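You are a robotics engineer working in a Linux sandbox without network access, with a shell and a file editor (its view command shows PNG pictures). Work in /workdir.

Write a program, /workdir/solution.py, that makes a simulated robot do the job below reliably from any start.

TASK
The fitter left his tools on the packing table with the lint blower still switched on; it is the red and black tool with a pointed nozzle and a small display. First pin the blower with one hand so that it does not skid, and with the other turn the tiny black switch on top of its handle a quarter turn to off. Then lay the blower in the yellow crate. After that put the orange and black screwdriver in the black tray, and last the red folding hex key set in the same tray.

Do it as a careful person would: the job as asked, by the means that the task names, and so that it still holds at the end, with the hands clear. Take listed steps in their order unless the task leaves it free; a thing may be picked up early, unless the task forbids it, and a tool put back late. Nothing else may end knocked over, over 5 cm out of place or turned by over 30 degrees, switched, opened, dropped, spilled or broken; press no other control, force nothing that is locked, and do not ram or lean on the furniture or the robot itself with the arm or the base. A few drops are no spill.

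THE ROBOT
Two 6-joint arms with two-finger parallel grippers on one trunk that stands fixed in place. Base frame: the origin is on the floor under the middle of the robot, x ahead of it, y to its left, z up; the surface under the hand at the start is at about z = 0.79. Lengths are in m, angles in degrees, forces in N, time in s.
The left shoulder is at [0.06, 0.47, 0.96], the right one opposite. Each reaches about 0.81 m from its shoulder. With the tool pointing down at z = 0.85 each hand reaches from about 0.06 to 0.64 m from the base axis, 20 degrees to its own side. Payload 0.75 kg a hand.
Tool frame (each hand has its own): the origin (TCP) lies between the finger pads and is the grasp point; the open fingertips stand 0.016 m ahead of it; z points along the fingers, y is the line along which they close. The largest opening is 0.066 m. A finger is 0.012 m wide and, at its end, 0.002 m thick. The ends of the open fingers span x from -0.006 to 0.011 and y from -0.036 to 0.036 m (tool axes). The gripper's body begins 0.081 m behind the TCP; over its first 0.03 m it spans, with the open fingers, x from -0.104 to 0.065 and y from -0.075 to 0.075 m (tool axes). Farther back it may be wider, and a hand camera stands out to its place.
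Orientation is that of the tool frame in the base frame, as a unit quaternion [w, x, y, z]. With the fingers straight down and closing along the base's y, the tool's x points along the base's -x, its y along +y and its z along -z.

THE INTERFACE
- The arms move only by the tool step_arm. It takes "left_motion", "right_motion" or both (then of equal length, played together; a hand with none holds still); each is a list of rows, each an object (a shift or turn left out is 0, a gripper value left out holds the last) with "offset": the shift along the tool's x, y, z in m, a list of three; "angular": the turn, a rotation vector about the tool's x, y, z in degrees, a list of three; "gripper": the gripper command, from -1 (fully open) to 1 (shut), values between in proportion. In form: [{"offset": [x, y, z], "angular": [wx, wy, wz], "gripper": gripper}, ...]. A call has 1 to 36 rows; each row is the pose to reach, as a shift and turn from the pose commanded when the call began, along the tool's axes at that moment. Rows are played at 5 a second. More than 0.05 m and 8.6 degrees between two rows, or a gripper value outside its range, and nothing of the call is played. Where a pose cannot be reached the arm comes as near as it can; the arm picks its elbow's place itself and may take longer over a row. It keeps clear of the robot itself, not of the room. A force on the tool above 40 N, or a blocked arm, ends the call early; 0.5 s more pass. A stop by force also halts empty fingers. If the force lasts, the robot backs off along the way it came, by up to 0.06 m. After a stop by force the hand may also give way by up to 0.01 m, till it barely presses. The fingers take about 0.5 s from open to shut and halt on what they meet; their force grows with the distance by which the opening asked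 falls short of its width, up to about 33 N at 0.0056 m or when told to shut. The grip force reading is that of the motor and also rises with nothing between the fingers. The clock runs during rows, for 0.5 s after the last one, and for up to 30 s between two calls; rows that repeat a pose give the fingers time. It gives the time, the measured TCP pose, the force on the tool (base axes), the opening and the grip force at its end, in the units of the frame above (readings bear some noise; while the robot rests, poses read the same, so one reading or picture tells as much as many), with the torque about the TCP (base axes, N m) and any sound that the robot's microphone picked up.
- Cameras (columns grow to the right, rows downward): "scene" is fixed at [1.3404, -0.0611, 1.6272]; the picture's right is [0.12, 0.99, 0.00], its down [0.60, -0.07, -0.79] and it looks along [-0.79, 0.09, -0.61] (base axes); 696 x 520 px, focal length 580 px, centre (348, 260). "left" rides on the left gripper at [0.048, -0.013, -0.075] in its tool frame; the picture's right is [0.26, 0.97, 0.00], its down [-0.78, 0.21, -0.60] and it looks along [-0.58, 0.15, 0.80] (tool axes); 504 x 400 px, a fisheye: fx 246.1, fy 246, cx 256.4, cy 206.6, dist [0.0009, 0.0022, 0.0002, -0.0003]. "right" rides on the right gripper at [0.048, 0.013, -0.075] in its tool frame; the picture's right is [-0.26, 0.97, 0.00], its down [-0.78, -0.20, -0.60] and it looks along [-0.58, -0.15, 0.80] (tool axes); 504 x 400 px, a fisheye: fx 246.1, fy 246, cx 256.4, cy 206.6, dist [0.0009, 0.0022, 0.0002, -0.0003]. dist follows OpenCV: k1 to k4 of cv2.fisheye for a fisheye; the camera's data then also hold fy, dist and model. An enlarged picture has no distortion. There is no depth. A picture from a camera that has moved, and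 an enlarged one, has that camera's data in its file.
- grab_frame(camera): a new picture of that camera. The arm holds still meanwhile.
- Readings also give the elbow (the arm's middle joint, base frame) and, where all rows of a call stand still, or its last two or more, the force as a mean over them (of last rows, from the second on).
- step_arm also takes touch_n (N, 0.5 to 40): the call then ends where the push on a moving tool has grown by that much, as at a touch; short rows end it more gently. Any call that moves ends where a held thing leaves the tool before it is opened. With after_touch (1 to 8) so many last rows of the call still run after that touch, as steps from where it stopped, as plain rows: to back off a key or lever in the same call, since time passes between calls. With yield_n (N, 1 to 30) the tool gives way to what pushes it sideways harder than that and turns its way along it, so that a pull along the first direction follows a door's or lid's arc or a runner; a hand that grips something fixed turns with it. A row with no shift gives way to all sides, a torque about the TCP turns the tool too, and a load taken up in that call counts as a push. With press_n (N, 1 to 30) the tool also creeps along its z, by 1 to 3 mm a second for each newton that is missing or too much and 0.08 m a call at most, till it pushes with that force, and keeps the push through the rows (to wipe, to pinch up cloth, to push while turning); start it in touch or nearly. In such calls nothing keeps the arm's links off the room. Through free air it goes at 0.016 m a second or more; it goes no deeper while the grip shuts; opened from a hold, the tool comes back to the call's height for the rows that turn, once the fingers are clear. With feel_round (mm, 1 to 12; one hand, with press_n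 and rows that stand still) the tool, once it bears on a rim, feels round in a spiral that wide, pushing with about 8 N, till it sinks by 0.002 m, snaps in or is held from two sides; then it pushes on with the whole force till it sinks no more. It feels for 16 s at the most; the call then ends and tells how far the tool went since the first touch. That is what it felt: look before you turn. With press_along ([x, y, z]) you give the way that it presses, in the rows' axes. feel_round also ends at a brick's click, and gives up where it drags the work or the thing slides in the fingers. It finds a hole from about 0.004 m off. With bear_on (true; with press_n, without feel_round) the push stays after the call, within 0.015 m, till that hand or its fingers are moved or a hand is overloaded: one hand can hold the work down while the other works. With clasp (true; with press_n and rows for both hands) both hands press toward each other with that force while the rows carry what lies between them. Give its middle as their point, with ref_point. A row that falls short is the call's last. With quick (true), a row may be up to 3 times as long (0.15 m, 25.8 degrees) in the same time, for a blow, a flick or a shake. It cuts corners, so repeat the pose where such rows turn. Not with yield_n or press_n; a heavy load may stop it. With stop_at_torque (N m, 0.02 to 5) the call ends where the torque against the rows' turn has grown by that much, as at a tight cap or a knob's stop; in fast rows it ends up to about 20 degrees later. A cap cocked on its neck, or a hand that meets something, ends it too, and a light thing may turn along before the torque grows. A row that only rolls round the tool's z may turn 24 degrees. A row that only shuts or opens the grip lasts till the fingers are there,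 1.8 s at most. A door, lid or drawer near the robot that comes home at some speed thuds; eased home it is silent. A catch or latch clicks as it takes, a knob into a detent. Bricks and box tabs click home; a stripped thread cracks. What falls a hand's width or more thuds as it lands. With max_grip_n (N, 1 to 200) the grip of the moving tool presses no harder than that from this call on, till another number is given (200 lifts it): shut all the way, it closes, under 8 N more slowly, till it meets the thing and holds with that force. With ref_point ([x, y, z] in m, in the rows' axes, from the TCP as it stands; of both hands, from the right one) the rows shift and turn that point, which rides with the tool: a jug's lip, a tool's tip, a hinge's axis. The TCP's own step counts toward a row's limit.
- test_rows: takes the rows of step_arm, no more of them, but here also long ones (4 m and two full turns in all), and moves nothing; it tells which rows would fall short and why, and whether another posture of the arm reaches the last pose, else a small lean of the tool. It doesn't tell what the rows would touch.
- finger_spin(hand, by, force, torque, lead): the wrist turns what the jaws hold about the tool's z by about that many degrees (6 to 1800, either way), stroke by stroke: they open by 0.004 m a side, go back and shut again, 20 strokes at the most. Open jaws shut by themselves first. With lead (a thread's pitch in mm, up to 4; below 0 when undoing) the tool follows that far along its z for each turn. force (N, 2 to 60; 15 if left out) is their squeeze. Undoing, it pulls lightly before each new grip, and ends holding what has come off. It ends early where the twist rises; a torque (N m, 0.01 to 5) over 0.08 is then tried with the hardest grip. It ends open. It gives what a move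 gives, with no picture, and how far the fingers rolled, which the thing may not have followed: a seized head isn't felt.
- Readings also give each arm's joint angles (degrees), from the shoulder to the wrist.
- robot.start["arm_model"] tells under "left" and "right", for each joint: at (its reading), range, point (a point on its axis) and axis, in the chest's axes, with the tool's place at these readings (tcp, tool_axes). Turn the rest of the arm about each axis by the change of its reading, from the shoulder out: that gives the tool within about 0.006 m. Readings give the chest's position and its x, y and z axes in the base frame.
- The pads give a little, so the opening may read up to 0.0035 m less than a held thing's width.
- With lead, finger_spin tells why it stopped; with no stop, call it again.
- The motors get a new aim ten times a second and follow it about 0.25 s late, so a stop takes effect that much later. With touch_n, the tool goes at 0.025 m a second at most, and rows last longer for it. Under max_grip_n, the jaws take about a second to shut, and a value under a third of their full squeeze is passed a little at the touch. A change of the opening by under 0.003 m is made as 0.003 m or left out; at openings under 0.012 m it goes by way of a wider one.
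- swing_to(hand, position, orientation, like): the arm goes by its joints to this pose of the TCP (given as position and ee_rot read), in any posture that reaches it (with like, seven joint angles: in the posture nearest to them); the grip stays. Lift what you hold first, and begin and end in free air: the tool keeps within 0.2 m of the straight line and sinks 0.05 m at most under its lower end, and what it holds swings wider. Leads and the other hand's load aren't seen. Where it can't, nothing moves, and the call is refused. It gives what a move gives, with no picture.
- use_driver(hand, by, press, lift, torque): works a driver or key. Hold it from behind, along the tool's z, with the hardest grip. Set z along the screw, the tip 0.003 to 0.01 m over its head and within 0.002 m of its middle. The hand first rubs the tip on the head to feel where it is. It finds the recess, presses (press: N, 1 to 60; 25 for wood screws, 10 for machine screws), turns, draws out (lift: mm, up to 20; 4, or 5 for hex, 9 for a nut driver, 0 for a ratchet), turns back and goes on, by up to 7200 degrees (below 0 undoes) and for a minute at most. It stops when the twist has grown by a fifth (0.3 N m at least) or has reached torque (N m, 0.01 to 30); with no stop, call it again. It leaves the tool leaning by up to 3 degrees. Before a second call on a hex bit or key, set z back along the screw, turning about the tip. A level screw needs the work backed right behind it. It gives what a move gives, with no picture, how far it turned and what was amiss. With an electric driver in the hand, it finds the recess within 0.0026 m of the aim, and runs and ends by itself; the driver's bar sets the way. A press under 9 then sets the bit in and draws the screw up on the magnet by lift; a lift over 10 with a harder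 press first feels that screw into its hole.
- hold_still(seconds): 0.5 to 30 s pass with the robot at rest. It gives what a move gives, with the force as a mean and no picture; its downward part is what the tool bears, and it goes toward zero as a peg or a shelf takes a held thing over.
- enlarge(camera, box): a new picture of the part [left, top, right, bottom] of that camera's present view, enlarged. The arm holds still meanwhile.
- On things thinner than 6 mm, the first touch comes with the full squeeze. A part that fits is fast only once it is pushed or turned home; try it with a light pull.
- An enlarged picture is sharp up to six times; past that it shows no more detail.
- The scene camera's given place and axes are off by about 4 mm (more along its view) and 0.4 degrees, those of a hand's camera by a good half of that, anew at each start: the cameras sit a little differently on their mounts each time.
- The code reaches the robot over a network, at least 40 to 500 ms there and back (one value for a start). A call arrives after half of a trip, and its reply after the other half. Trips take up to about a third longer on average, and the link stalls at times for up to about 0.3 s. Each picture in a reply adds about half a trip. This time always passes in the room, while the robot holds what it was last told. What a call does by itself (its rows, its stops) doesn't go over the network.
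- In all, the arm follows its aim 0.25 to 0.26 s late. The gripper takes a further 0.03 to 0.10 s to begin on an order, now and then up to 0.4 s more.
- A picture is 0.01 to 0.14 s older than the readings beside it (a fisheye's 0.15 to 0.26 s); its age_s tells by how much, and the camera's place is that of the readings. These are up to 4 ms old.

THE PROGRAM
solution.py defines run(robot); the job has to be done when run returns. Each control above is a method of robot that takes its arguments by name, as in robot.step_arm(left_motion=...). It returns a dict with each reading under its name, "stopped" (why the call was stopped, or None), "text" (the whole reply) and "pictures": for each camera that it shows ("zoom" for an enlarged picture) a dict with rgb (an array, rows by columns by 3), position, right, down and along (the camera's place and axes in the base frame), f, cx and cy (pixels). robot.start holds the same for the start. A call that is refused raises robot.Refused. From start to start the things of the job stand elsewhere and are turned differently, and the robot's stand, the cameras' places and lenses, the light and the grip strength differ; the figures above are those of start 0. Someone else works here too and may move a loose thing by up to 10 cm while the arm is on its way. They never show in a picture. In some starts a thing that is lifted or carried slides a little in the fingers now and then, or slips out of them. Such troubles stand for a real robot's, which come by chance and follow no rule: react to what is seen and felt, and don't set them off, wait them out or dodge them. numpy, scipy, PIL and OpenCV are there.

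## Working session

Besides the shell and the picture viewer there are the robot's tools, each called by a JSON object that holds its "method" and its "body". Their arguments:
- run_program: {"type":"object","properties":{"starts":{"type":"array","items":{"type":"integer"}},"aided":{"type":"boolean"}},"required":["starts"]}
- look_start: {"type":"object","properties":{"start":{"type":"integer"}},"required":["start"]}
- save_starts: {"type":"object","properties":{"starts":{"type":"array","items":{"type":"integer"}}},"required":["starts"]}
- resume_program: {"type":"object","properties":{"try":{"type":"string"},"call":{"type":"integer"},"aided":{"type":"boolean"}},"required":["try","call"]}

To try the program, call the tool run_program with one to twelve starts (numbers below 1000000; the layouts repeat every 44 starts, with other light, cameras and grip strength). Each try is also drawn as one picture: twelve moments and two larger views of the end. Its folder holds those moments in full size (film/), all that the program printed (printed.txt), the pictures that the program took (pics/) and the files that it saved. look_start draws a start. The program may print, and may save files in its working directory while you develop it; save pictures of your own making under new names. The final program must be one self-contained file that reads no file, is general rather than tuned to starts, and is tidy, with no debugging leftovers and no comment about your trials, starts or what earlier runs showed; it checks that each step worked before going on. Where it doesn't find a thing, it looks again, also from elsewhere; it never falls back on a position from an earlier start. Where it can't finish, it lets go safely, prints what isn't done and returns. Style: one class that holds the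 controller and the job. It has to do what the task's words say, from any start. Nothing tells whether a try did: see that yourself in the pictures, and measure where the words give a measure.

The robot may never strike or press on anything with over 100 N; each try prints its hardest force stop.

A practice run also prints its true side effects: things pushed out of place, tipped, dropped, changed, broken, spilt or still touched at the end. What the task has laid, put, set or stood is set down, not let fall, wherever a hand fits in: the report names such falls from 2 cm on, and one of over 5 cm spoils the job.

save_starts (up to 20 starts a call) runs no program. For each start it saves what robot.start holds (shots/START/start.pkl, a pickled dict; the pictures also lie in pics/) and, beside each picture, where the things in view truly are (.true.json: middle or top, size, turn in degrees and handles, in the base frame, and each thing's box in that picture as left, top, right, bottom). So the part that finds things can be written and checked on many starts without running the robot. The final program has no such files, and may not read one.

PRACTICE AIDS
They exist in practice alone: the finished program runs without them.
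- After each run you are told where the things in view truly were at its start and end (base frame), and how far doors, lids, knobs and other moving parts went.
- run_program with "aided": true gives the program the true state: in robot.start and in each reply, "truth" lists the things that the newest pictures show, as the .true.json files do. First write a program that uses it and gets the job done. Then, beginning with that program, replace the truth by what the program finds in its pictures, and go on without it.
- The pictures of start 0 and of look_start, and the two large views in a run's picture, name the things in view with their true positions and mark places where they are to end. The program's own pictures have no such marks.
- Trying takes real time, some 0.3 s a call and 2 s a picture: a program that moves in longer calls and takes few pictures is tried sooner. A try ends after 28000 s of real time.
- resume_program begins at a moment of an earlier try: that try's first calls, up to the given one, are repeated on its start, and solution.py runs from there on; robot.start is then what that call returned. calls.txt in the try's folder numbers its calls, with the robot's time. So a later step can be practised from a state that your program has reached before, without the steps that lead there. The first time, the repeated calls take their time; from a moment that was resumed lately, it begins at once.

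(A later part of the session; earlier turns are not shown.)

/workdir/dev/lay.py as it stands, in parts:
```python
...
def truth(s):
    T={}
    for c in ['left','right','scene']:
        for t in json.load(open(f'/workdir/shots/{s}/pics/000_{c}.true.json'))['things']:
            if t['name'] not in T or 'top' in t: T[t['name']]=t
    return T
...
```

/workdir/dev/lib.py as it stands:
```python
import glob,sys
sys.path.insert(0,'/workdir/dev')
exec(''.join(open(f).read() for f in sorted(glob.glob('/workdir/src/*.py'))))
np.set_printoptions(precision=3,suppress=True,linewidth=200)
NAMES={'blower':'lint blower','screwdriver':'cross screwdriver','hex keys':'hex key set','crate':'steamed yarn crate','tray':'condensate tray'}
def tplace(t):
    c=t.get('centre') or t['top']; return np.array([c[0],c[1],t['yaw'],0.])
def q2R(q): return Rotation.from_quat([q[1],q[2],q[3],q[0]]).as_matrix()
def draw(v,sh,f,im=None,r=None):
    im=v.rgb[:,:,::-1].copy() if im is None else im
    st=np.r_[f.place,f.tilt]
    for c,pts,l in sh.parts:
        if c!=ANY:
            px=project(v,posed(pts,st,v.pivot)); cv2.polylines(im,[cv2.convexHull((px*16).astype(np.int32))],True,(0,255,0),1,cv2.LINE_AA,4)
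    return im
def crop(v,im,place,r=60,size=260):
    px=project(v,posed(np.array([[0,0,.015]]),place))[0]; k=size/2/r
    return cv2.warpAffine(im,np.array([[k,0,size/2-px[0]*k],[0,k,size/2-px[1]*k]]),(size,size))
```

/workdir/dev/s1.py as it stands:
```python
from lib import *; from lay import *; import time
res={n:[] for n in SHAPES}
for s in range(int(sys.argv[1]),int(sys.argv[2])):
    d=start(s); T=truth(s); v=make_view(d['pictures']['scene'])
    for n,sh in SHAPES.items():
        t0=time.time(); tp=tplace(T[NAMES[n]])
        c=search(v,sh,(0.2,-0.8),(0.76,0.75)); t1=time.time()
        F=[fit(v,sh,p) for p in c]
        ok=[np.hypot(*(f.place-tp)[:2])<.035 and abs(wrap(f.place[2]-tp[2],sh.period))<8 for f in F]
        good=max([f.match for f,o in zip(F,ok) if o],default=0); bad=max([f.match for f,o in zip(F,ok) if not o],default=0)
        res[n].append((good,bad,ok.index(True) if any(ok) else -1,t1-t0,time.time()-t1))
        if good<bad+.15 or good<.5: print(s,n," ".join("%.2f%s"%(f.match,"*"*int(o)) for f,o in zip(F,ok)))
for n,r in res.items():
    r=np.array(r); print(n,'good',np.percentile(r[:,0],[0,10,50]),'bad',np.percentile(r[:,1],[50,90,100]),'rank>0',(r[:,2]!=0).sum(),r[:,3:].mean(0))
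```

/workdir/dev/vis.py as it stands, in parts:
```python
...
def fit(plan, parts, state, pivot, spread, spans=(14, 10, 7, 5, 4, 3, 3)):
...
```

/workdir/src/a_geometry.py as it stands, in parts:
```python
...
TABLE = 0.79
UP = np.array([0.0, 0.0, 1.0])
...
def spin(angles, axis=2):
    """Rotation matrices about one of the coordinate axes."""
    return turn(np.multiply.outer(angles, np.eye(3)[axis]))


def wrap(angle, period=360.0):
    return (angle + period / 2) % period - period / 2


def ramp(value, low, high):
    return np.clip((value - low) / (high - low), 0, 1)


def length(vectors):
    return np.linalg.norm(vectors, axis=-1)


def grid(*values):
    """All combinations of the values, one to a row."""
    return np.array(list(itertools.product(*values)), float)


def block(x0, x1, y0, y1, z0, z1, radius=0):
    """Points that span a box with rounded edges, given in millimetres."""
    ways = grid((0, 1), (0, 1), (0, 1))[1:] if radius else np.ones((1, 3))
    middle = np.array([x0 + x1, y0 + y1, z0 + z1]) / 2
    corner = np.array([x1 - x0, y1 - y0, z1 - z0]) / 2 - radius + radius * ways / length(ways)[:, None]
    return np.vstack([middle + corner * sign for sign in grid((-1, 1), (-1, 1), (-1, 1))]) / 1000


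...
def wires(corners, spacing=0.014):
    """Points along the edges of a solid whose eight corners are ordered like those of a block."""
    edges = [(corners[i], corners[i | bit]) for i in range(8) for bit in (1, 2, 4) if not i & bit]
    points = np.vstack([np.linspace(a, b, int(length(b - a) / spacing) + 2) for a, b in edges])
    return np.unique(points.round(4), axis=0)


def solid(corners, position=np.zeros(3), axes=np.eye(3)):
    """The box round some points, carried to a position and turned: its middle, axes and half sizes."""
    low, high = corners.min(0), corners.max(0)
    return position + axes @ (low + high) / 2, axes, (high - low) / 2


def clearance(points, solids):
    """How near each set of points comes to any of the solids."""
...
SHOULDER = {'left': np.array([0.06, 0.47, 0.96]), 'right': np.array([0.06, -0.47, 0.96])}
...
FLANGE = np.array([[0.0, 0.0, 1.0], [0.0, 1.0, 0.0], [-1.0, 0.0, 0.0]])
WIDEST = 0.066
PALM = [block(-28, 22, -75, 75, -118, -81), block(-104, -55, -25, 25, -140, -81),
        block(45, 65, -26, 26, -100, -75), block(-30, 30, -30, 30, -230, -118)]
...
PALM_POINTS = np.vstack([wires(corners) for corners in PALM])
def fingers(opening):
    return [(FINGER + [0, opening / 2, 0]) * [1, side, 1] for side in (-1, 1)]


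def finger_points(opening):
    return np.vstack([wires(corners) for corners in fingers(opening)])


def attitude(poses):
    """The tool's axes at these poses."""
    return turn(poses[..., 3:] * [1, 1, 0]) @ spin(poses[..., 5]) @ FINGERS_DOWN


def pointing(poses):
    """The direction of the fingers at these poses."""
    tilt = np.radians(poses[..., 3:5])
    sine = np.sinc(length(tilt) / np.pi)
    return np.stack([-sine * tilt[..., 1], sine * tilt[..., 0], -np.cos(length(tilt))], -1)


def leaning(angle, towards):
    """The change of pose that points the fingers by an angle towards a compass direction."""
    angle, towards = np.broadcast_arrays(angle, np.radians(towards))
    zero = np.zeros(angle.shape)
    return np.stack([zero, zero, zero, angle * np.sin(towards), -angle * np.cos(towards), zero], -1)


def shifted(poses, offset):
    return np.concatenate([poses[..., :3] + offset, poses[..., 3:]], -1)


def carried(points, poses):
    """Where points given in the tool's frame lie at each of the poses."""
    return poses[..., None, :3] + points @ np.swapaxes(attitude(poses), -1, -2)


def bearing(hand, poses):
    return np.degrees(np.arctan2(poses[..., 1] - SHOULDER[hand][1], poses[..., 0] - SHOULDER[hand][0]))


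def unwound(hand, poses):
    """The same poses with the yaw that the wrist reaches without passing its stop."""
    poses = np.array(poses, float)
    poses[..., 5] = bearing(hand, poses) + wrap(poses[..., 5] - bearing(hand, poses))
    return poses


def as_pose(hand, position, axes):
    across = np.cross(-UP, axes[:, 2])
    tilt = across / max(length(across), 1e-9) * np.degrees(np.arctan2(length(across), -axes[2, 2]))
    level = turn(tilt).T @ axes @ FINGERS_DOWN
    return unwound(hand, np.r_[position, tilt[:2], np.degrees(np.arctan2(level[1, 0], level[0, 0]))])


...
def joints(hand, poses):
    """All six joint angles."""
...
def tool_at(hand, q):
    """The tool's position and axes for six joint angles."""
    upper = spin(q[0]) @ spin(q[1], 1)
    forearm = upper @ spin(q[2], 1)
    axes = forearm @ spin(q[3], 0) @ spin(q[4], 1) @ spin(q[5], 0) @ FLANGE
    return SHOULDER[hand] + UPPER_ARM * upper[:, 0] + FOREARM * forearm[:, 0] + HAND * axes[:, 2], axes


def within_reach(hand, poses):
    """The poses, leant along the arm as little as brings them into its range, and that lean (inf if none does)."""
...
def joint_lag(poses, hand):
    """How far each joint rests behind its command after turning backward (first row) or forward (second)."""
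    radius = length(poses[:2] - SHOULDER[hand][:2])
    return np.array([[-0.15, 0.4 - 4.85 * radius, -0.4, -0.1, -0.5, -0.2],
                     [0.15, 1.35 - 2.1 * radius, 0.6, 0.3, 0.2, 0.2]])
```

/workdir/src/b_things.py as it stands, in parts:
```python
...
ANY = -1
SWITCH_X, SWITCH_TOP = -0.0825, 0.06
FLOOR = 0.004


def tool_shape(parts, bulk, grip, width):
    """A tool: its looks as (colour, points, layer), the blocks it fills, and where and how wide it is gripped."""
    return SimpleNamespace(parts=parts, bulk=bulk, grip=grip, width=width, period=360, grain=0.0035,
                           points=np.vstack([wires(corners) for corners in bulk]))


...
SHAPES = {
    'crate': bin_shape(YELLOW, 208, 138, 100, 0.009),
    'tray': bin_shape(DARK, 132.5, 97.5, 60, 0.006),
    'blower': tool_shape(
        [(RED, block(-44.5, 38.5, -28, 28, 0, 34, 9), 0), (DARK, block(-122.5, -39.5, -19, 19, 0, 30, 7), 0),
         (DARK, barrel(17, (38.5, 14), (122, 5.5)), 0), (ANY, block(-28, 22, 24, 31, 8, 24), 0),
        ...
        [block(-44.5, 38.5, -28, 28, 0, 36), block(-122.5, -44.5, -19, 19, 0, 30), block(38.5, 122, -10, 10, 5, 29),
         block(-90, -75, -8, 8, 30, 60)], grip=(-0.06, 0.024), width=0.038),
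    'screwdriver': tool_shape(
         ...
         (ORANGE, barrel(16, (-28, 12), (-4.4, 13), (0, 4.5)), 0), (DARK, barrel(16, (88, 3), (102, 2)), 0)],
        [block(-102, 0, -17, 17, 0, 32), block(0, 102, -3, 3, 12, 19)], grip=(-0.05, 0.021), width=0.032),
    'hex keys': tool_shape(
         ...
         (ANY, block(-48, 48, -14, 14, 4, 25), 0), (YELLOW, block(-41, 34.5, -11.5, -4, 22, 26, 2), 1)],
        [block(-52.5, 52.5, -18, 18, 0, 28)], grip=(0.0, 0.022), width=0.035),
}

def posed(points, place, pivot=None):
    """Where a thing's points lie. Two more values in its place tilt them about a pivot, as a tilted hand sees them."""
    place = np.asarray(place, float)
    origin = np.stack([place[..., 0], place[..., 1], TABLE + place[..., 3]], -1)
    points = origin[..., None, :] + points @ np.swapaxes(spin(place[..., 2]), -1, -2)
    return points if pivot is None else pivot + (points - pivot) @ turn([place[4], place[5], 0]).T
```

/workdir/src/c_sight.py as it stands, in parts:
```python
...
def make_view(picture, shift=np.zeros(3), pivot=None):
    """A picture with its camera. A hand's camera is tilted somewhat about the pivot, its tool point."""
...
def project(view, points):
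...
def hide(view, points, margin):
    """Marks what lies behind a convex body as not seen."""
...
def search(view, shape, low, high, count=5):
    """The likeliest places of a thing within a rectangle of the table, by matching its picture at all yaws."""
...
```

View /workdir/dev/m.png

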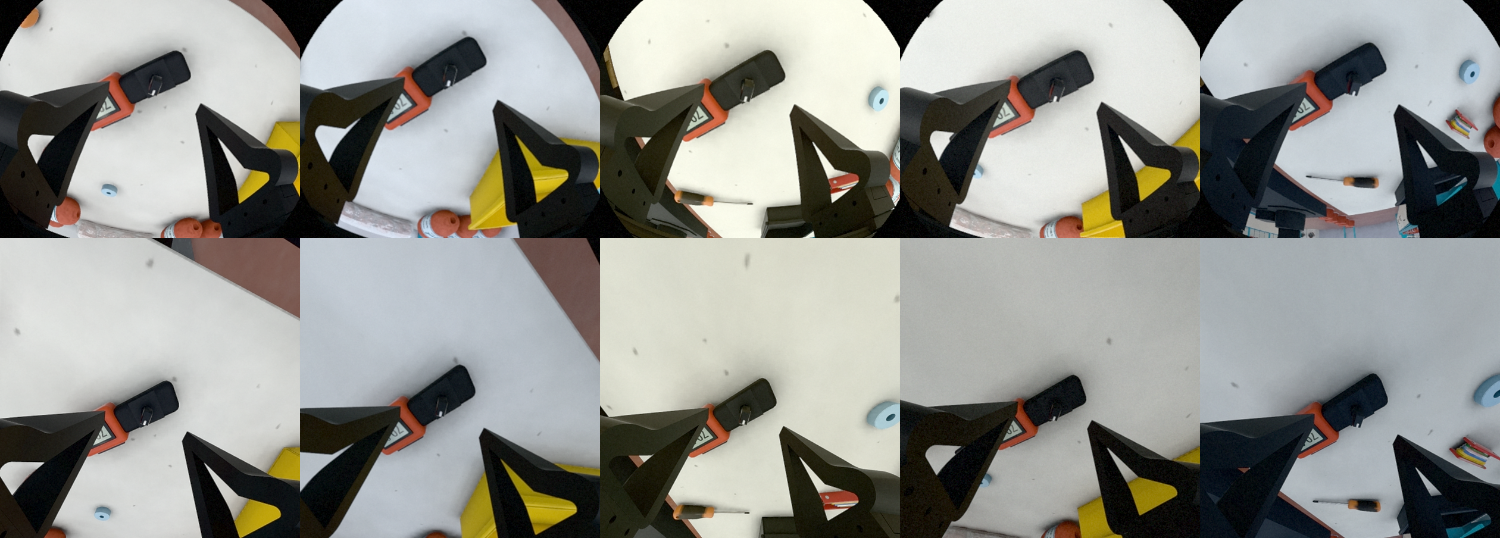

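```bash
cd /workdir/src; python - <<'EOF'
p='b_things.py'; s=open(p).read()
s=s.replace('''def posed(points, place, pivot=None):''','''def pose_on(places, relative):
    """The hand's poses for poses given in a thing's own frame."""
    axes = spin(places[..., 2])
    origin = np.stack([places[..., 0], places[..., 1], TABLE + places[..., 3]], -1)
    position = origin + (axes @ relative[..., :3, None])[..., 0]
    tilt = (axes[..., :2, :2] @ relative[..., 3:5, None])[..., 0]
    return np.concatenate([position, tilt, (places[..., 2] + relative[..., 5])[..., None]], -1)


def hold_on(place, pose):
    """The hand's pose in a thing's frame after the fingers have shut on it, which squares and centres the thing."""
    axes = attitude(pose)
    along, _, height = (pose[:3] - posed(np.zeros((1, 3)), place)[0]) @ spin(place[2])
    yaw = 180.0 * (abs(wrap(pose[5] - place[2])) > 90)
    return np.r_[along, 0, height, 0, 0, yaw] + leaning(np.degrees(np.arctan2(-axes[2, 0], -axes[2, 2])), yaw)


def in_hand(points, hold):
    """A held thing's points in the tool's frame."""
    return (points - hold[:3]) @ attitude(hold)


def bulk_of(name, place):
    return [solid(corners, posed(np.zeros((1, 3)), place)[0], spin(place[2])) for corners in SHAPES[name].bulk]


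def bulk_of_hand(pose, opening):
    return [solid(corners, pose[:3], attitude(pose)) for corners in PALM + fingers(opening)]


def posed(points, place, pivot=None):''')
open(p,'w').write(s)
EOF
cat > d_job.py <<'EOF'
# ---------------------------------------------------------------- the robot and its job

OTHER = {'left': 'right', 'right': 'left'}
REST = {'left': np.array([0.15, 0.24, 1.08, 0, 0, -69]), 'right': np.array([0.15, -0.24, 1.08, 0, 0, 69])}
WORK_AREA = (0.15, -0.85), (0.82, 0.85)
TABLE_TOP = solid(block(-500, 1500, -1500, 1500, 0, 1000 * TABLE))
PEDESTALS = [solid(block(-70, 70, -70, 70, -200, 60), shoulder) for shoulder in SHOULDER.values()]
ROW_TIME = 0.2
MISSED = 1e3


class Setback(Exception):
    """A step did not work, but may be tried again."""


def crowding(gap, least, ample):
    """The cost of a gap: nothing if ample, growing as it narrows, and prohibitive under the least."""
    return 10 * ramp(gap, ample, least) ** 2 + MISSED * (gap < least)


def backed_off(poses, rise):
    """The poses drawn back along the fingers until they are higher by the rise."""
    way = pointing(poses)
    return shifted(poses, way * rise / np.minimum(way[..., 2:], -0.6))


def moved(before, after, distance, angle):
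    return length(before[:2] - after[:2]) > distance or abs(wrap(before[2] - after[2])) > angle


class Job:
    def __init__(self, robot):
        self.robot = robot
        self.now = robot.start
        self.aim = {hand: self.pose(hand) for hand in OTHER}
        self.extra_lag = {hand: np.zeros((2, 6)) for hand in OTHER}
        self.load = {hand: None for hand in OTHER}
        self.places = {}
        self.scene_shift = None

    # ------------------------------------------------------------ moving

    def call(self, control, **arguments):
        reply = getattr(self.robot, control)(**arguments)
        if 'left_position' in reply:
            self.now = reply
        return reply

    def pose(self, hand):
        w, x, y, z = self.now[hand + '_ee_rot']
        return as_pose(hand, self.now[hand + '_position'], Rotation.from_quat([x, y, z, w]).as_matrix())

    def opening(self, hand):
        return self.now[hand + '_width']

    def play(self, hand, aims, opening=None, **options):
        """Commands a series of poses, one to a row. Tells whether the arm went through them unhindered."""
        grip = {} if opening is None else {'gripper': float(np.clip(1 - 2 * opening / WIDEST, -1, 1))}
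        for first in range(0, len(aims), 36):
            part, axes = np.array(aims[first:first + 36]), attitude(self.aim[hand])
            offsets = (part[:, :3] - self.aim[hand][:3]) @ axes
            turns = Rotation.from_matrix(axes.T @ attitude(part)).as_rotvec(degrees=True)
            rows = [{'offset': a.tolist(), 'angular': b.tolist(), **grip} for a, b in zip(offsets, turns)]
            reply = self.call('step_arm', **{hand + '_motion': rows}, **options)
            self.aim[hand] = part[-1]
            if reply['stopped'] or 'out of reach' in reply['text']:
                self.aim[hand] = self.pose(hand)
                return False
        return True

    def move(self, hand, *stops, speed=0.2, opening=None, free=True, **options):
        """Goes through the stops on straight lines, commanding each joint ahead by the lag that friction gives it."""
        stops = np.vstack([self.pose(hand), unwound(hand, np.array(stops))])
        steps = np.diff(stops, axis=0)
        rows = np.maximum(length(steps[:, :3]) / (speed * ROW_TIME), length(steps[:, 3:]) / min(7, 100 * speed))
        marks = np.r_[0, np.cumsum(rows + 1e-6)]
        pace = np.r_[0.5, np.ones(int(marks[-1])), 0.5, 0.2]
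        times = np.r_[0, np.cumsum(pace)] * marks[-1] / pace.sum()
        path = np.stack([np.interp(times, marks, column) for column in stops.T], 1)
        path[1:] = within_reach(hand, path[1:])[0]
        wanted = joints(hand, path)
        commands, anchor, way = [joints(hand, self.aim[hand])], wanted[0], np.zeros(6)
        lag = commands[0] - wanted[0]
        for pose, before, angles in zip(path[1:], wanted, wanted[1:]):
            turning = np.abs(angles - anchor) > 0.04
            way, anchor = np.where(turning, np.sign(angles - anchor), way), np.where(turning, angles, anchor)
            backward, forward = joint_lag(pose, hand) + self.extra_lag[hand]
            old, lag = lag, np.where(way > 0, forward, np.where(way < 0, backward, lag))
            if len(commands) == 1 and np.abs(lag - old).max() > 0.8:
                commands.append(before + lag)
            commands.append(angles + lag)
        aims = [self.aim[hand]]
        for before, angles in zip(commands, commands[1:]):
            position, axes = tool_at(hand, angles)
            swing = Rotation.from_matrix(axes.T @ attitude(aims[-1])).magnitude()
            count = int(max(length(position - aims[-1][:3]) / 0.046, np.degrees(swing) / 8)) + 1
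            aims += [as_pose(hand, *tool_at(hand, q)) for q in np.linspace(before, angles, count + 1)[1:]]
        done = self.play(hand, aims[1:] + aims[-1:], opening, **options)
        if done and free:
            miss = wanted[-1] - joints(hand, self.pose(hand))
            self.extra_lag[hand] = np.clip(self.extra_lag[hand] + np.array([way < 0, way > 0]) * miss, -1, 1)
        return done

    def settle(self, hand, goal, tolerance, speed=0.06, opening=None):
        """Moves until the hand reads within the tolerance of the goal."""
        for _ in range(4):
            if not self.move(hand, goal, speed=speed, opening=opening):
                break
            miss = goal[:3] - self.pose(hand)[:3]
            if length(miss * [1, 1, 0.6]) < tolerance or length(miss) > 0.012:
                break
        return length(goal[:3] - self.pose(hand)[:3]) < tolerance + 0.003

    def set_fingers(self, hand, opening, **options):
        self.play(hand, [self.aim[hand]] * 2, opening, **options)

    def swing(self, hand, pose):
        """Goes to a pose in free air by an absolute command, after which the commanded pose is known for sure."""
        pose = within_reach(hand, pose)[0]
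        x, y, z, w = Rotation.from_matrix(attitude(pose)).as_quat().tolist()
        try:
            reply = self.call('swing_to', hand=hand, position=pose[:3].tolist(), orientation=[w, x, y, z])
            self.aim[hand] = self.pose(hand) if reply['stopped'] else pose
        except self.robot.Refused:
            self.move(hand, pose)

    def obstacles(self, hand, without=()):
        """The known things and the rest of the robot."""
        things = [box for name, place in self.places.items() if name not in without for box in bulk_of(name, place)]
        return things + PEDESTALS + bulk_of_hand(self.pose(OTHER[hand]), self.opening(OTHER[hand]))

    def travel(self, hand, goal, speed=0.2, opening=None):
        """Goes to a pose along the lowest arch that keeps the hand and its load clear of everything."""
        load = self.load[hand]
        points = np.vstack([PALM_POINTS, finger_points(max(self.opening(hand), opening or 0))]
                           + ([in_hand(SHAPES[load.name].points, load.hold)] if load else []))
        start, goal = self.pose(hand), unwound(hand, goal)
        path = np.linspace(start, goal, 4 + int(length((goal - start) * [30, 30, 0, 0.05, 0.05, 0.05])))
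        lifts = np.arange(0, 0.2, 0.015)
        trials = within_reach(hand, path[:, None] + np.outer(lifts, np.eye(6)[2]))[0]
        cloud = carried(points, trials)
        gaps = np.minimum(clearance(cloud, self.obstacles(hand, [load.name] if load else [])),
                          cloud[..., 2].min(-1) - TABLE - 0.008)
        heights = path[:, 2] + lifts[np.argmax(np.minimum(gaps, 0.028) - 0.01 * lifts, 1)]
        raised = np.where(heights > path[:, 2], heights, 0)
        raised = np.maximum(raised, np.maximum(np.r_[raised[1:], 0], np.r_[0, raised[:-1]]))
        heights = np.maximum(heights, raised)
        path[:, 2] = np.minimum(np.maximum.accumulate(heights), np.maximum.accumulate(heights[::-1])[::-1])
        if not self.move(hand, *path, goal, speed=speed, opening=opening) or \
                length(self.pose(hand)[:3] - goal[:3]) > 0.03:
            raise Setback(f'the {hand} hand was held up on its way')

    def rise(self, hand, height, **options):
        return self.move(hand, shifted(self.pose(hand), height * UP), **options)

    def park(self, hand):
        if length(self.pose(hand)[:3] - REST[hand][:3]) > 0.05:
            self.rise(hand, max(TABLE + 0.16 - self.pose(hand)[2], 0.02), speed=0.12)
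            self.travel(hand, REST[hand], speed=0.23, opening=WIDEST)

    # ------------------------------------------------------------ looking

    def view(self, camera, around=None):
        """A new picture, or an enlarged one round some points, with the hands' own parts marked as unseen."""
        if around is None:
            picture = self.call('grab_frame', camera=camera)['pictures'][camera]
        else:
            whole, points = around
            pixels, size = project(whole, points), np.array(whole.maps.shape[1::-1])
            half = np.minimum(size / 2, np.maximum((pixels.max(0) - pixels.min(0)) / size, 1 / 6).max() * size / 2)
            middle = np.clip((pixels.max(0) + pixels.min(0)) / 2, half, size - half)
            box = [int(round(value)) for value in np.r_[middle - half, middle + half]]
            picture = self.call('enlarge', camera=camera, box=box)['pictures']['zoom']
        if camera == 'scene':
            view = make_view(picture, np.zeros(3) if self.scene_shift is None else self.scene_shift)
        else:
            view = make_view(picture, pivot=self.pose(camera)[:3])
        for hand in OTHER:
            for corners in fingers(self.opening(hand) + 0.002) + ([] if hand == camera else PALM):
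                hide(view, carried(wires(corners), self.pose(hand)), 5)
        return view

    def recognise(self, view, name, guess, radius):
        """Finds a thing in a view, at its guessed place or else within a radius of it."""
        shape = SHAPES[name]
        fits = [fit(view, shape, guess)]
        if fits[0].match < 0.72 or fits[0].visible < 0.3:
            fits += [fit(view, shape, place) for place in search(view, shape, guess[:2] - radius, guess[:2] + radius)]
        fits = [f for f in fits if f.match > 0.55 and f.visible > 0.25]
        return max(fits, key=lambda f: f.match + 0.2 * f.visible, default=None)

    def survey(self, names):
        """Finds things anywhere on the table with the scene camera, and gives the names of those it misses."""
        whole, missed = self.view('scene'), []
        for name in names:
            shape = SHAPES[name]
            fits = sorted((fit(whole, shape, place) for place in search(whole, shape, *WORK_AREA)),
                          key=lambda f: -f.match - 0.2 * f.visible)
            for found in fits[:3]:
                if name not in BINS:
                    close = self.view('scene', (whole, posed(1.5 * shape.points, found.place)))
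                    rivals = [fit(close, shape, f.place) for f in fits if length(f.place[:2] - found.place[:2]) < 0.12]
                    found = max(rivals, key=lambda f: f.match)
                if found.match > 0.62 and found.visible > 0.3:
                    self.places[name] = found.place * [1, 1, 1, 0]
                    break
            else:
                missed.append(name)
        return missed

    def watch(self, hand, name, twice):
        """Looks at a thing with a hand's camera until it is seen lying still, and notes its place."""
        before, unseen = None if twice else self.places[name], 0
        for _ in range(10):
            found = self.recognise(self.view(hand), name, self.places[name], 0.13)
            if found is None:
                unseen += 1
                if unseen == 2:
                    break
            else:
                self.places[name] = found.place
                if before is not None and not moved(before, found.place, *((0.001, 1) if twice else (0.03, 8))):
                    return found
                before, twice = found.place, True
            self.call('hold_still', seconds=0.5)
        raise Setback(f'the {hand} hand does not see the {name} lying still')

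    # ------------------------------------------------------------ planning

    def strain(self, hand, poses, opening, obstacles, touched=(), rise=None):
        """The cost of working at each of the poses and of coming down to it, and the poses as the arm reaches them."""
        poses, lean = within_reach(hand, poses)
        above, lean_above = within_reach(hand, backed_off(poses, 0.09) if rise is None else shifted(poses, rise * UP))
        cost = (lean / 5) ** 2 + MISSED * ((lean > 15) | np.isinf(lean_above))
        for stage in (poses, above):
            angles = joints(hand, stage)
            twist = np.maximum(np.abs(angles[:, 5]), np.abs(wrap(stage[:, 5] - bearing(hand, stage))))
            cost = cost + MISSED * ((np.abs(angles[:, 3]) > 80) | (angles[:, 4] < 15) | (angles[:, 4] > 120))
            cost = cost + 2 * ramp(twist, 100, 165) + MISSED * (twist > 165)
        best = np.argsort(cost)[:min(400, (cost < MISSED).sum())]
        gaps = np.zeros(len(poses))
        if len(best):
            gaps[best] = np.min([np.minimum(
                clearance(carried(PALM_POINTS, stage), obstacles + list(touched) + [TABLE_TOP]) - 0.005,
                clearance(carried(finger_points(opening), stage), obstacles))
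                for stage in (poses[best], (2 * poses[best] + above[best]) / 3)], 0)
        return cost + crowding(gaps, 0.003, 0.025), poses

    def plan_transfer(self, hand, name, spots, spot_costs):
        """The cheapest way for a hand to grip a thing and set it down on one of the spots."""
        shape, place = SHAPES[name], self.places[name]
        along, flip, pitch, askew = grid(shape.slack, (0, 180), np.arange(-30, 61, 7.5), (0, -12, 12, -24, 24)).T
        grips = leaning(pitch, flip + askew) + np.outer(flip + askew, np.eye(6)[5])
        grips[:, 0], grips[:, 2] = shape.grip[0] + along, shape.grip[1]
        opening = min(WIDEST, shape.width + 0.024)
        costs, poses = self.strain(hand, pose_on(place, grips), opening, self.obstacles(hand, [name]),
                                   bulk_of(name, place))
        costs += (pitch / 20) ** 2 + (askew / 10) ** 2 + (along / 0.015) ** 2
        best, tried = SimpleNamespace(cost=MISSED), set()
        for k in np.argsort(costs):
            if costs[k] >= best.cost or len(tried) > 14 or not len(spots):
                break
            if (flip[k], pitch[k]) not in tried:
                tried.add((flip[k], pitch[k]))
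                cost = costs[k] + self.plan_release(hand, name, hold_on(place, poses[k]), spots, spot_costs)[0]
                if cost < best.cost:
                    best = SimpleNamespace(cost=cost, grip=grips[k], opening=opening)
        return best

    def plan_release(self, hand, name, hold, spots, spot_costs):
        """The cost of the best spot for a thing that is held in a given way, and that spot."""
        costs = spot_costs + self.strain(hand, pose_on(spots, hold), SHAPES[name].width + 0.014,
                                         self.obstacles(hand, [name]), rise=0.09, bias=spot_costs)[0]
        return costs.min(), spots[costs.argmin()]

    def spots_in(self, name, holder):
        """Places for a thing on the floor of a bin, and their costs."""
        shape, place = SHAPES[name], self.places[holder]
        inside = SHAPES[holder].inside
        x, y, yaw = grid(np.linspace(-0.6, 0.6, 13) * inside[0], np.linspace(-0.6, 0.6, 13) * inside[1],
                         np.arange(0, 360, 15)).T
        local = np.c_[x, y, yaw, np.zeros(len(x))]
        corners = posed(np.vstack(shape.bulk), local)
        gaps = (inside - np.abs(corners[..., :2])).min((1, 2))
        local, gaps = local[gaps > 0.008], gaps[gaps > 0.008]
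        spots = np.c_[place[:2] + local[:, :2] @ spin(place[2])[:2, :2].T, local[:, 2:] + place[2:] + [0, FLOOR]]
        others = [box for other in self.places if other not in (name, holder)
                  for box in bulk_of(other, self.places[other])]
        gaps = np.minimum(gaps, clearance(posed(shape.points, spots), others))
        costs = crowding(gaps, 0.008, 0.3 * inside[0])
        if name == 'screwdriver':
            costs += 4 * ramp(np.abs(local[:, 1]), 0.03, 0) + 3 * (np.abs(wrap(local[:, 2], 180)) > 1)
        return spots[costs < MISSED], costs[costs < MISSED]

    def spots_near(self, name, hand):
        """Free places on the table where a hand can work on a thing from straight above, and their costs."""
        shape, place = SHAPES[name], self.places[name]
        spots = grid(np.arange(0.3, 0.52, 0.02), np.arange(-0.4, 0.3, 0.02), np.arange(0, 360, 15), [place[3]])
        key = posed(np.array([[SWITCH_X if name == 'blower' else shape.grip[0], 0, 0]]), spots)[:, 0]
        radius = length(key[:, :2] - SHOULDER[hand][:2])
        ends = posed(np.vstack(shape.bulk), spots)[..., 0]
        usable = (radius < 0.56) & (radius > 0.3) & (ends.min(1) > 0.25) & (ends.max(1) < 0.56)
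        if name == 'blower':
            usable &= np.abs(wrap(spots[:, 2] + 90)) < 50
        spots, radius = spots[usable], radius[usable]
        others = [box for other in self.places if other != name for box in bulk_of(other, self.places[other])]
        costs = (crowding(clearance(posed(shape.points, spots), others), 0.02, 0.06) + 3 * ramp(radius, 0.5, 0.56)
                 + 10 * length(spots[:, :2] - place[:2]) + np.abs(wrap(spots[:, 2] - place[2])) / 60)
        return spots[costs < MISSED], costs[costs < MISSED]

    def plan_switch(self):
        """How the left hand takes the switch and where the right one pins the blower, both in the blower's frame."""
        place, blower = self.places['blower'], bulk_of('blower', self.places['blower'])
        things = [box for name in self.places if name != 'blower' for box in bulk_of(name, self.places[name])]
        lean, towards, roll = grid((30, 40, 50, 60), np.arange(90, 271, 15), np.arange(0, 360, 22.5)).T
        pins = leaning(lean, towards) + np.outer(towards + roll, np.eye(6)[5])
        pins[:, :3] = PIN_POINT - FINGERTIP * pointing(pins)
        best = SimpleNamespace(cost=MISSED)
        for yaw in (ON, ON + 180):
            sweep = np.array([[SWITCH_X, 0, SWITCH_GRIP, 0, 0, yaw + by] for by in np.linspace(-5, 105, 8)])
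            costs, poses = self.strain('left', pose_on(place, sweep), 0.03, things + PEDESTALS, blower)
            twist = unwound('left', poses)[:, 5]
            if twist[-1] > twist[0] and costs.max() < best.cost:
                swept = [box for pose in poses for box in bulk_of_hand(pose, 0.03)]
                pin_costs, _ = self.strain('right', pose_on(place, pins), 0, things + PEDESTALS + swept, blower)
                pin_costs += ((lean - 30) / 20) ** 2 + ((towards - 180) / 60) ** 2
                if costs.max() + pin_costs.min() < best.cost:
                    best = SimpleNamespace(cost=costs.max() + pin_costs.min(), pin=pins[pin_costs.argmin()],
                                           grip=np.array([SWITCH_X, 0, SWITCH_GRIP, 0, 0, yaw]))
        return best

    # ------------------------------------------------------------ handling

    def approach(self, hand, name, relative, opening):
        """Brings a hand just over a pose on a thing, guided by its camera. Gives that pose, as the hand reads it."""
        planned = self.places[name]
        goal = within_reach(hand, pose_on(planned, relative))[0]
        low = max(max(corners[:, 2].max() for corners in SHAPES[name].bulk) + 0.03 - relative[2], 0.03)
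        self.travel(hand, backed_off(goal, low + 0.06), opening=opening)
        for attempt in range(5):
            found = self.watch(hand, name, twice=attempt > 0)
            if moved(planned, found.place, 0.04, 15):
                raise Setback(f'the {name} lies elsewhere now')
            before, goal = goal, pose_on(found.place, relative)
            goal[3:5] += np.clip(found.tilt, -5, 5)
            goal = within_reach(hand, goal)[0]
            if attempt > 0 and length(goal[:2] - before[:2]) < 0.006:
                return goal
            self.move(hand, backed_off(goal, low), speed=0.1)
        raise Setback(f'the {hand} hand does not come to rest over the {name}')

    def pick(self, hand, name, plan):
        shape = SHAPES[name]
        goal = self.approach(hand, name, plan.grip, plan.opening)
        tips = carried(finger_points(plan.opening), goal)[:, 2].min() - TABLE - self.places[name][3]
        goal[2] += max(0.004 - tips, 0)
        if not self.settle(hand, goal, 0.003, speed=0.05):
            raise Setback(f'the fingers did not get down round the {name}')
        hold = hold_on(self.places[name], self.pose(hand))
        self.set_fingers(hand, 0)
        self.load[hand] = SimpleNamespace(name=name, hold=hold)
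        self.check_load(hand)
        self.rise(hand, 0.035, speed=0.06)
        self.check_load(hand)

    def check_load(self, hand):
        name = self.load[hand].name
        if abs(self.opening(hand) - SHAPES[name].width) > 0.009:
            raise Setback(f'the {name} is not between the fingers')

    def set_down(self, hand, spot):
        name, hold = self.load[hand].name, self.load[hand].hold
        goal = within_reach(hand, pose_on(spot, hold))[0]
        self.move(hand, shifted(goal, 0.02 * UP), speed=0.07)
        self.move(hand, shifted(goal, -0.003 * UP), speed=0.03, free=False)
        self.check_load(hand)
        if self.pose(hand)[2] > goal[2] + 0.012:
            raise Setback(f'the {name} did not come down')
        self.set_fingers(hand, SHAPES[name].width + 0.014)
        self.load[hand], self.places[name] = None, spot
        self.rise(hand, 0.1, speed=0.08)

    def bring_nearer(self, name, hand):
        """Moves a thing, with either hand, to a spot on the table that the given hand reaches well."""
        spots = self.spots_near(name, hand)
        plans = {mover: self.plan_transfer(mover, name, *spots) for mover in OTHER}
        mover = min(plans, key=lambda key: plans[key].cost)
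        if plans[mover].cost >= MISSED:
            raise Setback(f'no hand reaches the {name}')
        self.park(OTHER[mover])
        self.pick(mover, name, plans[mover])
        spot = self.plan_release(mover, name, self.load[mover].hold, *self.spots_near(name, hand))[1]
        self.travel(mover, shifted(pose_on(spot, self.load[mover].hold), 0.035 * UP), speed=0.12)
        self.set_down(mover, spot)

    # ------------------------------------------------------------ the job

    def switch_off(self):
        plan = self.plan_switch()
        if plan.cost > 14:
            self.bring_nearer('blower', 'left')
            plan = self.plan_switch()
            if plan.cost >= MISSED:
                raise Setback('there is no room to pin the blower')
        self.park('left')
        goal = self.approach('right', 'blower', plan.pin, WIDEST)
        self.set_fingers('right', 0)
        self.settle('right', shifted(goal, 0.012 * UP), 0.003)
        self.move('right', shifted(goal, 0.002 * UP), speed=0.03, free=False)
        down = (-UP @ attitude(self.aim['right'])).tolist()
        self.play('right', [self.aim['right']] * 10, press_n=10, press_along=down, bear_on=True)
        goal = self.approach('left', 'blower', plan.grip, WIDEST)
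        self.switch_angle()
        self.settle('left', goal, 0.0012, speed=0.04, opening=0.026)
        self.set_fingers('left', 0)
        aim = self.aim['left']
        self.play('left', [as_pose('left', aim[:3], attitude(aim) @ spin(-by)) for by in np.arange(5, 91, 5.0)])
        aim = self.aim['left']
        self.play('left', [as_pose('left', aim[:3], attitude(aim) @ spin(-by)) for by in np.arange(1, 11, 1.0)],
                  stop_at_torque=0.15)
        self.set_fingers('left', 0.026)
        self.rise('left', 0.035, speed=0.06)
        self.set_fingers('left', WIDEST)
        self.watch('left', 'blower', twice=False)
        self.switch_angle()
        self.rise('left', 0.07, speed=0.12)
        self.move('right', backed_off(self.pose('right'), 0.08), speed=0.08, free=False)
        self.swing('right', self.pose('right'))
        self.park('right')

    def switch_angle(self):
        whole = self.view('left')
        self.view('left', (whole, posed(block(-95, -70, -12, 12, 50, 60), self.places['blower'])))

    def stow(self, name, holder, hand):
        plan = self.plan_transfer(hand, name, *self.spots_in(name, holder))
        if plan.cost > 30:
            self.bring_nearer(name, hand)
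            plan = self.plan_transfer(hand, name, *self.spots_in(name, holder))
            if plan.cost >= MISSED:
                raise Setback(f'there is no way to take the {name} to the {holder}')
        self.park(OTHER[hand])
        self.pick(hand, name, plan)
        self.view(hand)
        hold, over = self.load[hand].hold, (SHAPES[holder].height + 0.03) * UP
        for speed in (0.13, 0.08):
            spot = self.plan_release(hand, name, hold, *self.spots_in(name, holder))[1]
            self.travel(hand, shifted(pose_on(spot, hold), over), speed=speed)
            self.check_load(hand)
            self.watch(hand, holder, twice=False)
        self.set_down(hand, self.plan_release(hand, name, hold, *self.spots_in(name, holder))[1])
        self.view(hand)

    def run(self):
        for hand in OTHER:
            self.swing(hand, REST[hand])
        self.survey(SHAPES)
        steps = [(self.switch_off, ()), (self.stow, ('blower', 'crate', 'left')),
                 (self.stow, ('screwdriver', 'tray', 'right')), (self.stow, ('hex keys', 'tray', 'right'))]
        for step, arguments in steps:
            for _ in range(3):
                try:
                    step(*arguments)
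                    break
                except Setback as setback:
                    print(setback)
                    if any(self.load.values()):
                        return
            else:
                return
        self.park('right')


def run(robot):
    Job(robot).run()
EOF
python - <<'EOF'
p='b_things.py'; s=open(p).read()
s=s.replace("SWITCH_X, SWITCH_TOP = -0.0825, 0.06\n","SWITCH_X, SWITCH_TOP, SWITCH_GRIP = -0.0825, 0.06, 0.058\nON, OFF = 45, 135\nPIN_POINT = np.array([0.012, 0.0, 0.036])\nBINS = ('crate', 'tray')\n")
s=s.replace("def tool_shape(parts, bulk, grip, width):","def tool_shape(parts, bulk, grip, slack, width):").replace("grip=grip, width=width, period=360, grain=0.0035,\n                           points","grip=grip, slack=slack, width=width, period=360, grain=0.0035,\n                           points")
s=s.replace("grip=(-0.06, 0.024), width","grip=(-0.06, 0.024), slack=(0,), width").replace("grip=(-0.05, 0.021), width","grip=(-0.05, 0.021), slack=(0,),\n        width").replace("grip=(0.0, 0.022), width","grip=(0.0, 0.022), slack=(0, -0.02, 0.02), width")
open(p,'w').write(s)
p='a_geometry.py'; s=open(p).read()
s=s.replace("WIDEST = 0.066","WIDEST, FINGERTIP = 0.066, 0.017")
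open(p,'w').write(s)
p='d_job.py'; s=open(p).read()
s=s.replace("touched=(), rise=None):","touched=(), rise=None, bias=0):").replace("cost = (lean / 5) ** 2 + MISSED","cost = bias + (lean / 5) ** 2 + MISSED")
s=s.replace("""        costs = spot_costs + self.strain(hand, pose_on(spots, hold), SHAPES[name].width + 0.014,
                                         self.obstacles(hand, [name]), rise=0.09, bias=spot_costs)[0]""","""        costs = self.strain(hand, pose_on(spots, hold), SHAPES[name].width + 0.014, self.obstacles(hand, [name]),
                            rise=0.09, bias=spot_costs)[0]""")
open(p,'w').write(s)
EOF
cd ../dev; cat > p1.py <<'EOF'
from lib import *; from lay import *; import time
class R: pass
def mk(s):
    r=R(); r.start=dict(start(s))
    for h in OTHER:
        r.start[h+'_position']=REST[h][:3]; x,y,z,w=Rotation.from_matrix(attitude(REST[h])).as_quat(); r.start[h+'_ee_rot']=[w,x,y,z]
    j=Job(r); T=truth(s); j.places={n:tplace(T[NAMES[n]]) for n in SHAPES}; return j
def g(p): return '%.0f/%.0f'%(length(p[3:5]),p[5])
def sim(j,hand,n,spots):
    p=j.plan_transfer(hand,n,*spots)
    if p.cost>=MISSED: return p,None
    hold=hold_on(j.places[n],within_reach(hand,pose_on(j.places[n],p.grip))[0]); return p,j.plan_release(hand,n,hold,*spots)[1]
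if __name__=='__main__':
  for s in range(int(sys.argv[1]),int(sys.argv[2])):
    j=mk(s); t=time.time(); p=j.plan_switch(); o='%2d sw %.0f'%(s,p.cost)
    if p.cost>14:
        q,spot=sim(j,'right','blower',j.spots_near('blower','left')); o+=' mv %.0f'%q.cost
        if spot is not None: j.places['blower']=spot; p=j.plan_switch(); o+=' %s (%d %d %d) sw %.0f'%(g(q.grip),*spot[:2]*100,spot[2],p.cost)
    if p.cost<MISSED: o+=' pin %s sw%d'%(g(p.pin),p.grip[5])
    for n,b,h in [('blower','crate','left'),('screwdriver','tray','right'),('hex keys','tray','right')]:
        q,spot=sim(j,h,n,j.spots_in(n,b)); o+=' | %.0f'%q.cost
        if q.cost>30:
            q,spot=sim(j,'right',n,j.spots_near(n,h)); o+=' mv %.0f'%q.cost
            if spot is None: continue
            o+=' '+g(q.grip); j.places[n]=spot; q,spot=sim(j,h,n,j.spots_in(n,b)); o+=' %.0f'%q.cost
        if spot is not None: o+=' '+g(q.grip); j.places[n]=spot
    print(o,' %.0fs'%(time.time()-t))
EOF
(OMP_NUM_THREADS=1 python p1.py 0 22 > /tmp/o1 2>&1 &  OMP_NUM_THREADS=1 python p1.py 22 44 > /tmp/o2 2>&1; wait); cat /tmp/o1 /tmp/o2
```

```text
 0 sw 4 pin 50/412 sw225 | 0 0/0 | 7 0/180 | 26 22/12  3s
 1 sw 7 pin 60/472 sw225 | 1 15/0 | 13 15/180 | 13 15/180  2s
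 2 sw 6 pin 50/488 sw225 | 0 0/0 | 7 0/0 | 12 8/180  3s
 3 sw 3 pin 50/398 sw225 | 1 8/0 | 7 0/180 | 11 8/0  3s
 4 sw 1 pin 50/488 sw45 | 0 0/0 | 7 0/180 | 11 8/0  4s
 5 sw 1 pin 40/300 sw45 | 0 0/180 | 7 0/180 | 18 22/0  3s
 6 sw 1000 mv 2 0/180 (32 -3 270) sw 2 pin 50/488 sw45 | 0 0/0 | 7 0/180 | 11 8/0  4s
 7 sw 3 pin 50/488 sw225 | 0 0/0 | 7 0/180 | 12 8/180  4s
 8 sw 1000 mv 2 0/180 (32 -3 285) sw 3 pin 50/488 sw45 | 0 0/0 | 7 0/180 | 12 8/180  4s
 9 sw 1 pin 50/405 sw45 | 0 0/0 | 7 0/180 | 15 15/180  3s
10 sw 8 pin 60/435 sw45 | 0 0/0 | 10 8/-12 | 11 8/0  3s
11 sw 1000 mv 4 8/180 (30 -7 270) sw 2 pin 50/488 sw45 | 0 0/0 | 7 0/180 | 13 15/180  3s
12 sw 1000 mv 3 8/180 (32 -3 285) sw 3 pin 50/488 sw45 | 0 0/0 | 7 0/0 | 15 8/0  3s
13 sw 1000 mv 4 8/180 (32 -7 285) sw 3 pin 50/488 sw45 | 0 0/0 | 7 0/180 | 11 8/0  5s
14 sw 1 pin 50/232 sw45 | 0 0/0 | 7 0/180 | 11 8/180  3s
15 sw 7 pin 40/472 sw45 | 1 15/0 | 8 8/180 | 12 8/180  3s
16 sw 1 pin 40/300 sw45 | 0 0/180 | 7 0/0 | 15 15/180  3s
17 sw 1000 mv 3 0/180 (34 -3 300) sw 3 pin 50/488 sw225 | 0 0/0 | 7 0/180 | 12 8/0  5s
18 sw 2 pin 50/488 sw45 | 0 0/0 | 7 0/180 | 11 8/0  3s
19 sw 1000 mv 1000 | 0 0/180 | 7 0/0 | 27 22/204  2s
20 sw 1000 mv 6 8/180 (32 -9 285) sw 3 pin 50/488 sw45 | 0 8/0 | 8 15/180 | 11 15/0  4s
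21 sw 2 pin 50/202 sw45 | 0 0/0 | 7 0/0 | 11 8/0  3s
22 sw 6 pin 40/472 sw45 | 2 22/0 | 7 0/180 | 11 8/180  3s
23 sw 3 pin 50/232 sw45 | 0 8/180 | 8 15/180 | 28 22/12  3s
24 sw 2 pin 50/398 sw45 | 0 8/0 | 7 0/0 | 12 8/180  3s
25 sw 1 pin 50/240 sw45 | 0 0/0 | 7 0/180 | 11 8/180  3s
26 sw 2 pin 50/488 sw45 | 0 0/0 | 7 0/180 | 18 22/0  3s
27 sw 1000 mv 4 0/180 (34 -7 300) sw 3 pin 50/488 sw225 | 0 0/0 | 7 0/180 | 12 0/0  5s
28 sw 2 pin 50/202 sw45 | 0 0/0 | 7 0/180 | 18 22/180  3s
29 sw 1 pin 50/488 sw45 | 0 0/0 | 7 0/180 | 11 8/180  3s
30 sw 3 pin 40/218 sw45 | 1 15/0 | 8 8/180 | 11 8/0  3s
31 sw 1 pin 50/488 sw45 | 0 0/0 | 7 0/0 | 11 8/180  3s
32 sw 1 pin 50/488 sw45 | 0 0/0 | 7 0/180 | 19 22/0  3s
33 sw 4 pin 40/390 sw45 | 0 8/0 | 8 0/0 | 15 8/0  3s
34 sw 1 pin 40/300 sw45 | 0 0/0 | 7 0/0 | 12 15/180  3s
35 sw 1 pin 50/488 sw45 | 0 0/0 | 7 0/0 | 11 8/0  3s
36 sw 2 pin 50/488 sw45 | 0 0/0 | 7 0/180 | 12 8/0  3s
37 sw 4 pin 50/488 sw225 | 0 0/0 | 7 0/180 | 13 8/0  4s
38 sw 3 pin 50/412 sw225 | 0 8/0 | 7 0/0 | 15 8/180  3s
39 sw 1000 mv 2 8/180 (32 0 240) sw 2 pin 50/202 sw45 | 0 0/0 | 7 0/180 | 34 mv 14 38/24 11 8/0  6s
40 sw 1000 mv 2 8/180 (30 -3 270) sw 2 pin 50/488 sw45 | 0 0/0 | 7 0/0 | 11 8/0  3s
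41 sw 1000 mv 3 0/0 (36 -3 315) sw 2 pin 50/488 sw225 | 0 0/0 | 7 0/0 | 11 8/180  4s
42 sw 1 pin 50/232 sw45 | 0 0/0 | 7 0/180 | 1000 mv 1000  2s
43 sw 9 pin 40/428 sw45 | 1 22/0 | 7 0/180 | 11 8/0  3s
```

```bash
cd /workdir; python - <<'EOF'
p='src/d_job.py'; s=open(p).read()
s=s.replace("""            usable &= np.abs(wrap(spots[:, 2] + 90)) < 50
""","""            usable &= (np.abs(wrap(spots[:, 2] + 90)) < 50) & (length(spots[:, :2] - SHOULDER['right'][:2]) < 0.66)
""")
open(p,'w').write(s)
EOF
cat > dev/tail.py <<'EOF'


# ==== DEV TAIL
import pickle as _pk, traceback as _tb, sys as _sys
_LOG, _TXT, _T, _N = [], [], {}, [0]
_NAMES={'blower':'lint blower','screwdriver':'cross screwdriver','hex keys':'hex key set','crate':'steamed yarn crate','tray':'condensate tray'}
def _f(a,k=1,n=0): return '['+' '.join('%.*f'%(n,x*k) for x in a)+']'
def _p(p): return _f(p[:3],1000)+_f(p[3:])
def _say(*a): _TXT.append(' '.join(str(x) for x in a))
_call=Job.call
def _c(self,control,**kw):
    o=_call(self,control,**kw); _N[0]+=1
    for t in o.get('truth',[]):
        if 'top' in t or t['name'] not in ('steamed yarn crate','condensate tray'): _T[t['name']]=t
    st=[]; fr=_sys._getframe(1)
    while fr:
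        if 'self' in fr.f_locals and fr.f_code.co_name[0]!='_' and isinstance(fr.f_locals['self'],Job): st.append(fr.f_code.co_name)
        fr=fr.f_back
    where='/'.join(x for x in st[::-1][1:] if x not in('play','view'))
    _LOG.append(dict(n=_N[0],control=control,kw=kw,where=where,now={k:v for k,v in self.now.items() if k not in('pictures','arm_model')},truth=dict(_T),places={k:np.array(v) for k,v in self.places.items()},
        load={h:(l.name,np.array(l.hold)) for h,l in self.load.items() if l},pictures={c:{k:v for k,v in p.items() if k!='rgb'} for c,p in o.get('pictures',{}).items()}))
    extra=[l for l in o['text'].split('\n') if l and not l.startswith(('left_','right_','clock','chest'))]
    if control in('step_arm','swing_to'):
        h='left' if 'left_motion' in kw or kw.get('hand')=='left' else 'right'
        _say(_N[0],'t%.1f'%o['clock'],where,h[0].upper(),len(kw.get(h+'_motion',[])),_p(self.pose(h)),'F'+_f(o[h+'_force']),'Tz%.2f'%o[h+'_wrist_torque'][2],'w%.1f/%.0f'%(o[h+'_width']*1000,o[h+'_finger_force']),o['stopped'] or '',*extra)
    elif control not in('grab_frame','enlarge','hold_still'): _say(_N[0],control,where,*extra)
    return o
Job.call=_c
_move=Job.move
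def _m(self,hand,*stops,**kw):
    n=len(_TXT); r=_move(self,hand,*stops,**kw)
    if len(_TXT)>n: _TXT[-1]+=' err'+_f(self.pose(hand)[:3]-stops[-1][:3],1000,1)
    return r
Job.move=_m
def _wrap(name,fmt):
    if not hasattr(Job,name): return
    old=getattr(Job,name)
    def new(self,*a,**kw):
        r=old(self,*a,**kw)
        try: _say('  ',name,fmt(self,r,*a,**kw))
        except Exception as e: _say('  ',name,'fmt',repr(e))
        return r
    setattr(Job,name,new)
def _err(name,place):
    t=_T.get(_NAMES[name])
    if not t: return ''
    c=t.get('centre') or t['top']; return 'err'+_f([(place[0]-c[0])*1000,(place[1]-c[1])*1000,wrap(place[2]-t['yaw'],SHAPES[name].period)],1,1)
def _pl(p): return _f(np.array(p[:4])*[1000,1000,1,1000],1,1)
_wrap('recognise',lambda s,r,v,name,*a,**k:'#%d %s '%(_N[0],name)+('None' if r is None else '%s tilt%s m%.2f v%.2f %s'%(_pl(r.place),_f(r.tilt,1,1),r.match,r.visible,_err(name,r.place))))
_wrap('survey',lambda s,r,names,*a,**k:str(r)+' '.join(n+_pl(s.places[n])+_err(n,s.places[n]) for n in names if n in s.places))
_wrap('plan_transfer',lambda s,r,h,n,*a,**k:'%s %s %.1f %s'%(h,n,r.cost,_p(r.grip) if r.cost<MISSED else ''))
_wrap('plan_switch',lambda s,r:'%.1f %s'%(r.cost,_p(r.pin)+_p(r.grip) if r.cost<MISSED else ''))
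_wrap('switch_angle',lambda s,r,*a,**k:'#%d %s truth %s'%(_N[0],r,_T.get('lint blower switch',{}).get('now')))
_init=Setback.__init__
def _si(self,*a): _say('!!',*a); _init(self,*a)
Setback.__init__=_si
_run=run
def run(robot):
    try: _run(robot)
    except Exception:
        _say(_tb.format_exc()); print(_tb.format_exc()[-600:])
    finally:
        open('log.txt','w').write('\n'.join(_TXT)+'\n'); _pk.dump(_LOG,open('log.pkl','wb'))
EOF
cat > build.sh <<'EOF'
#!/bin/bash
cd /workdir; cat src/*.py > solution.py; [ "$1" = final ] || cat dev/tail.py >> solution.py; python -c "import ast;ast.parse(open('solution.py').read())"; wc -l solution.py
EOF
chmod +x build.sh; ./build.sh
```

```text
1016 solution.py
```

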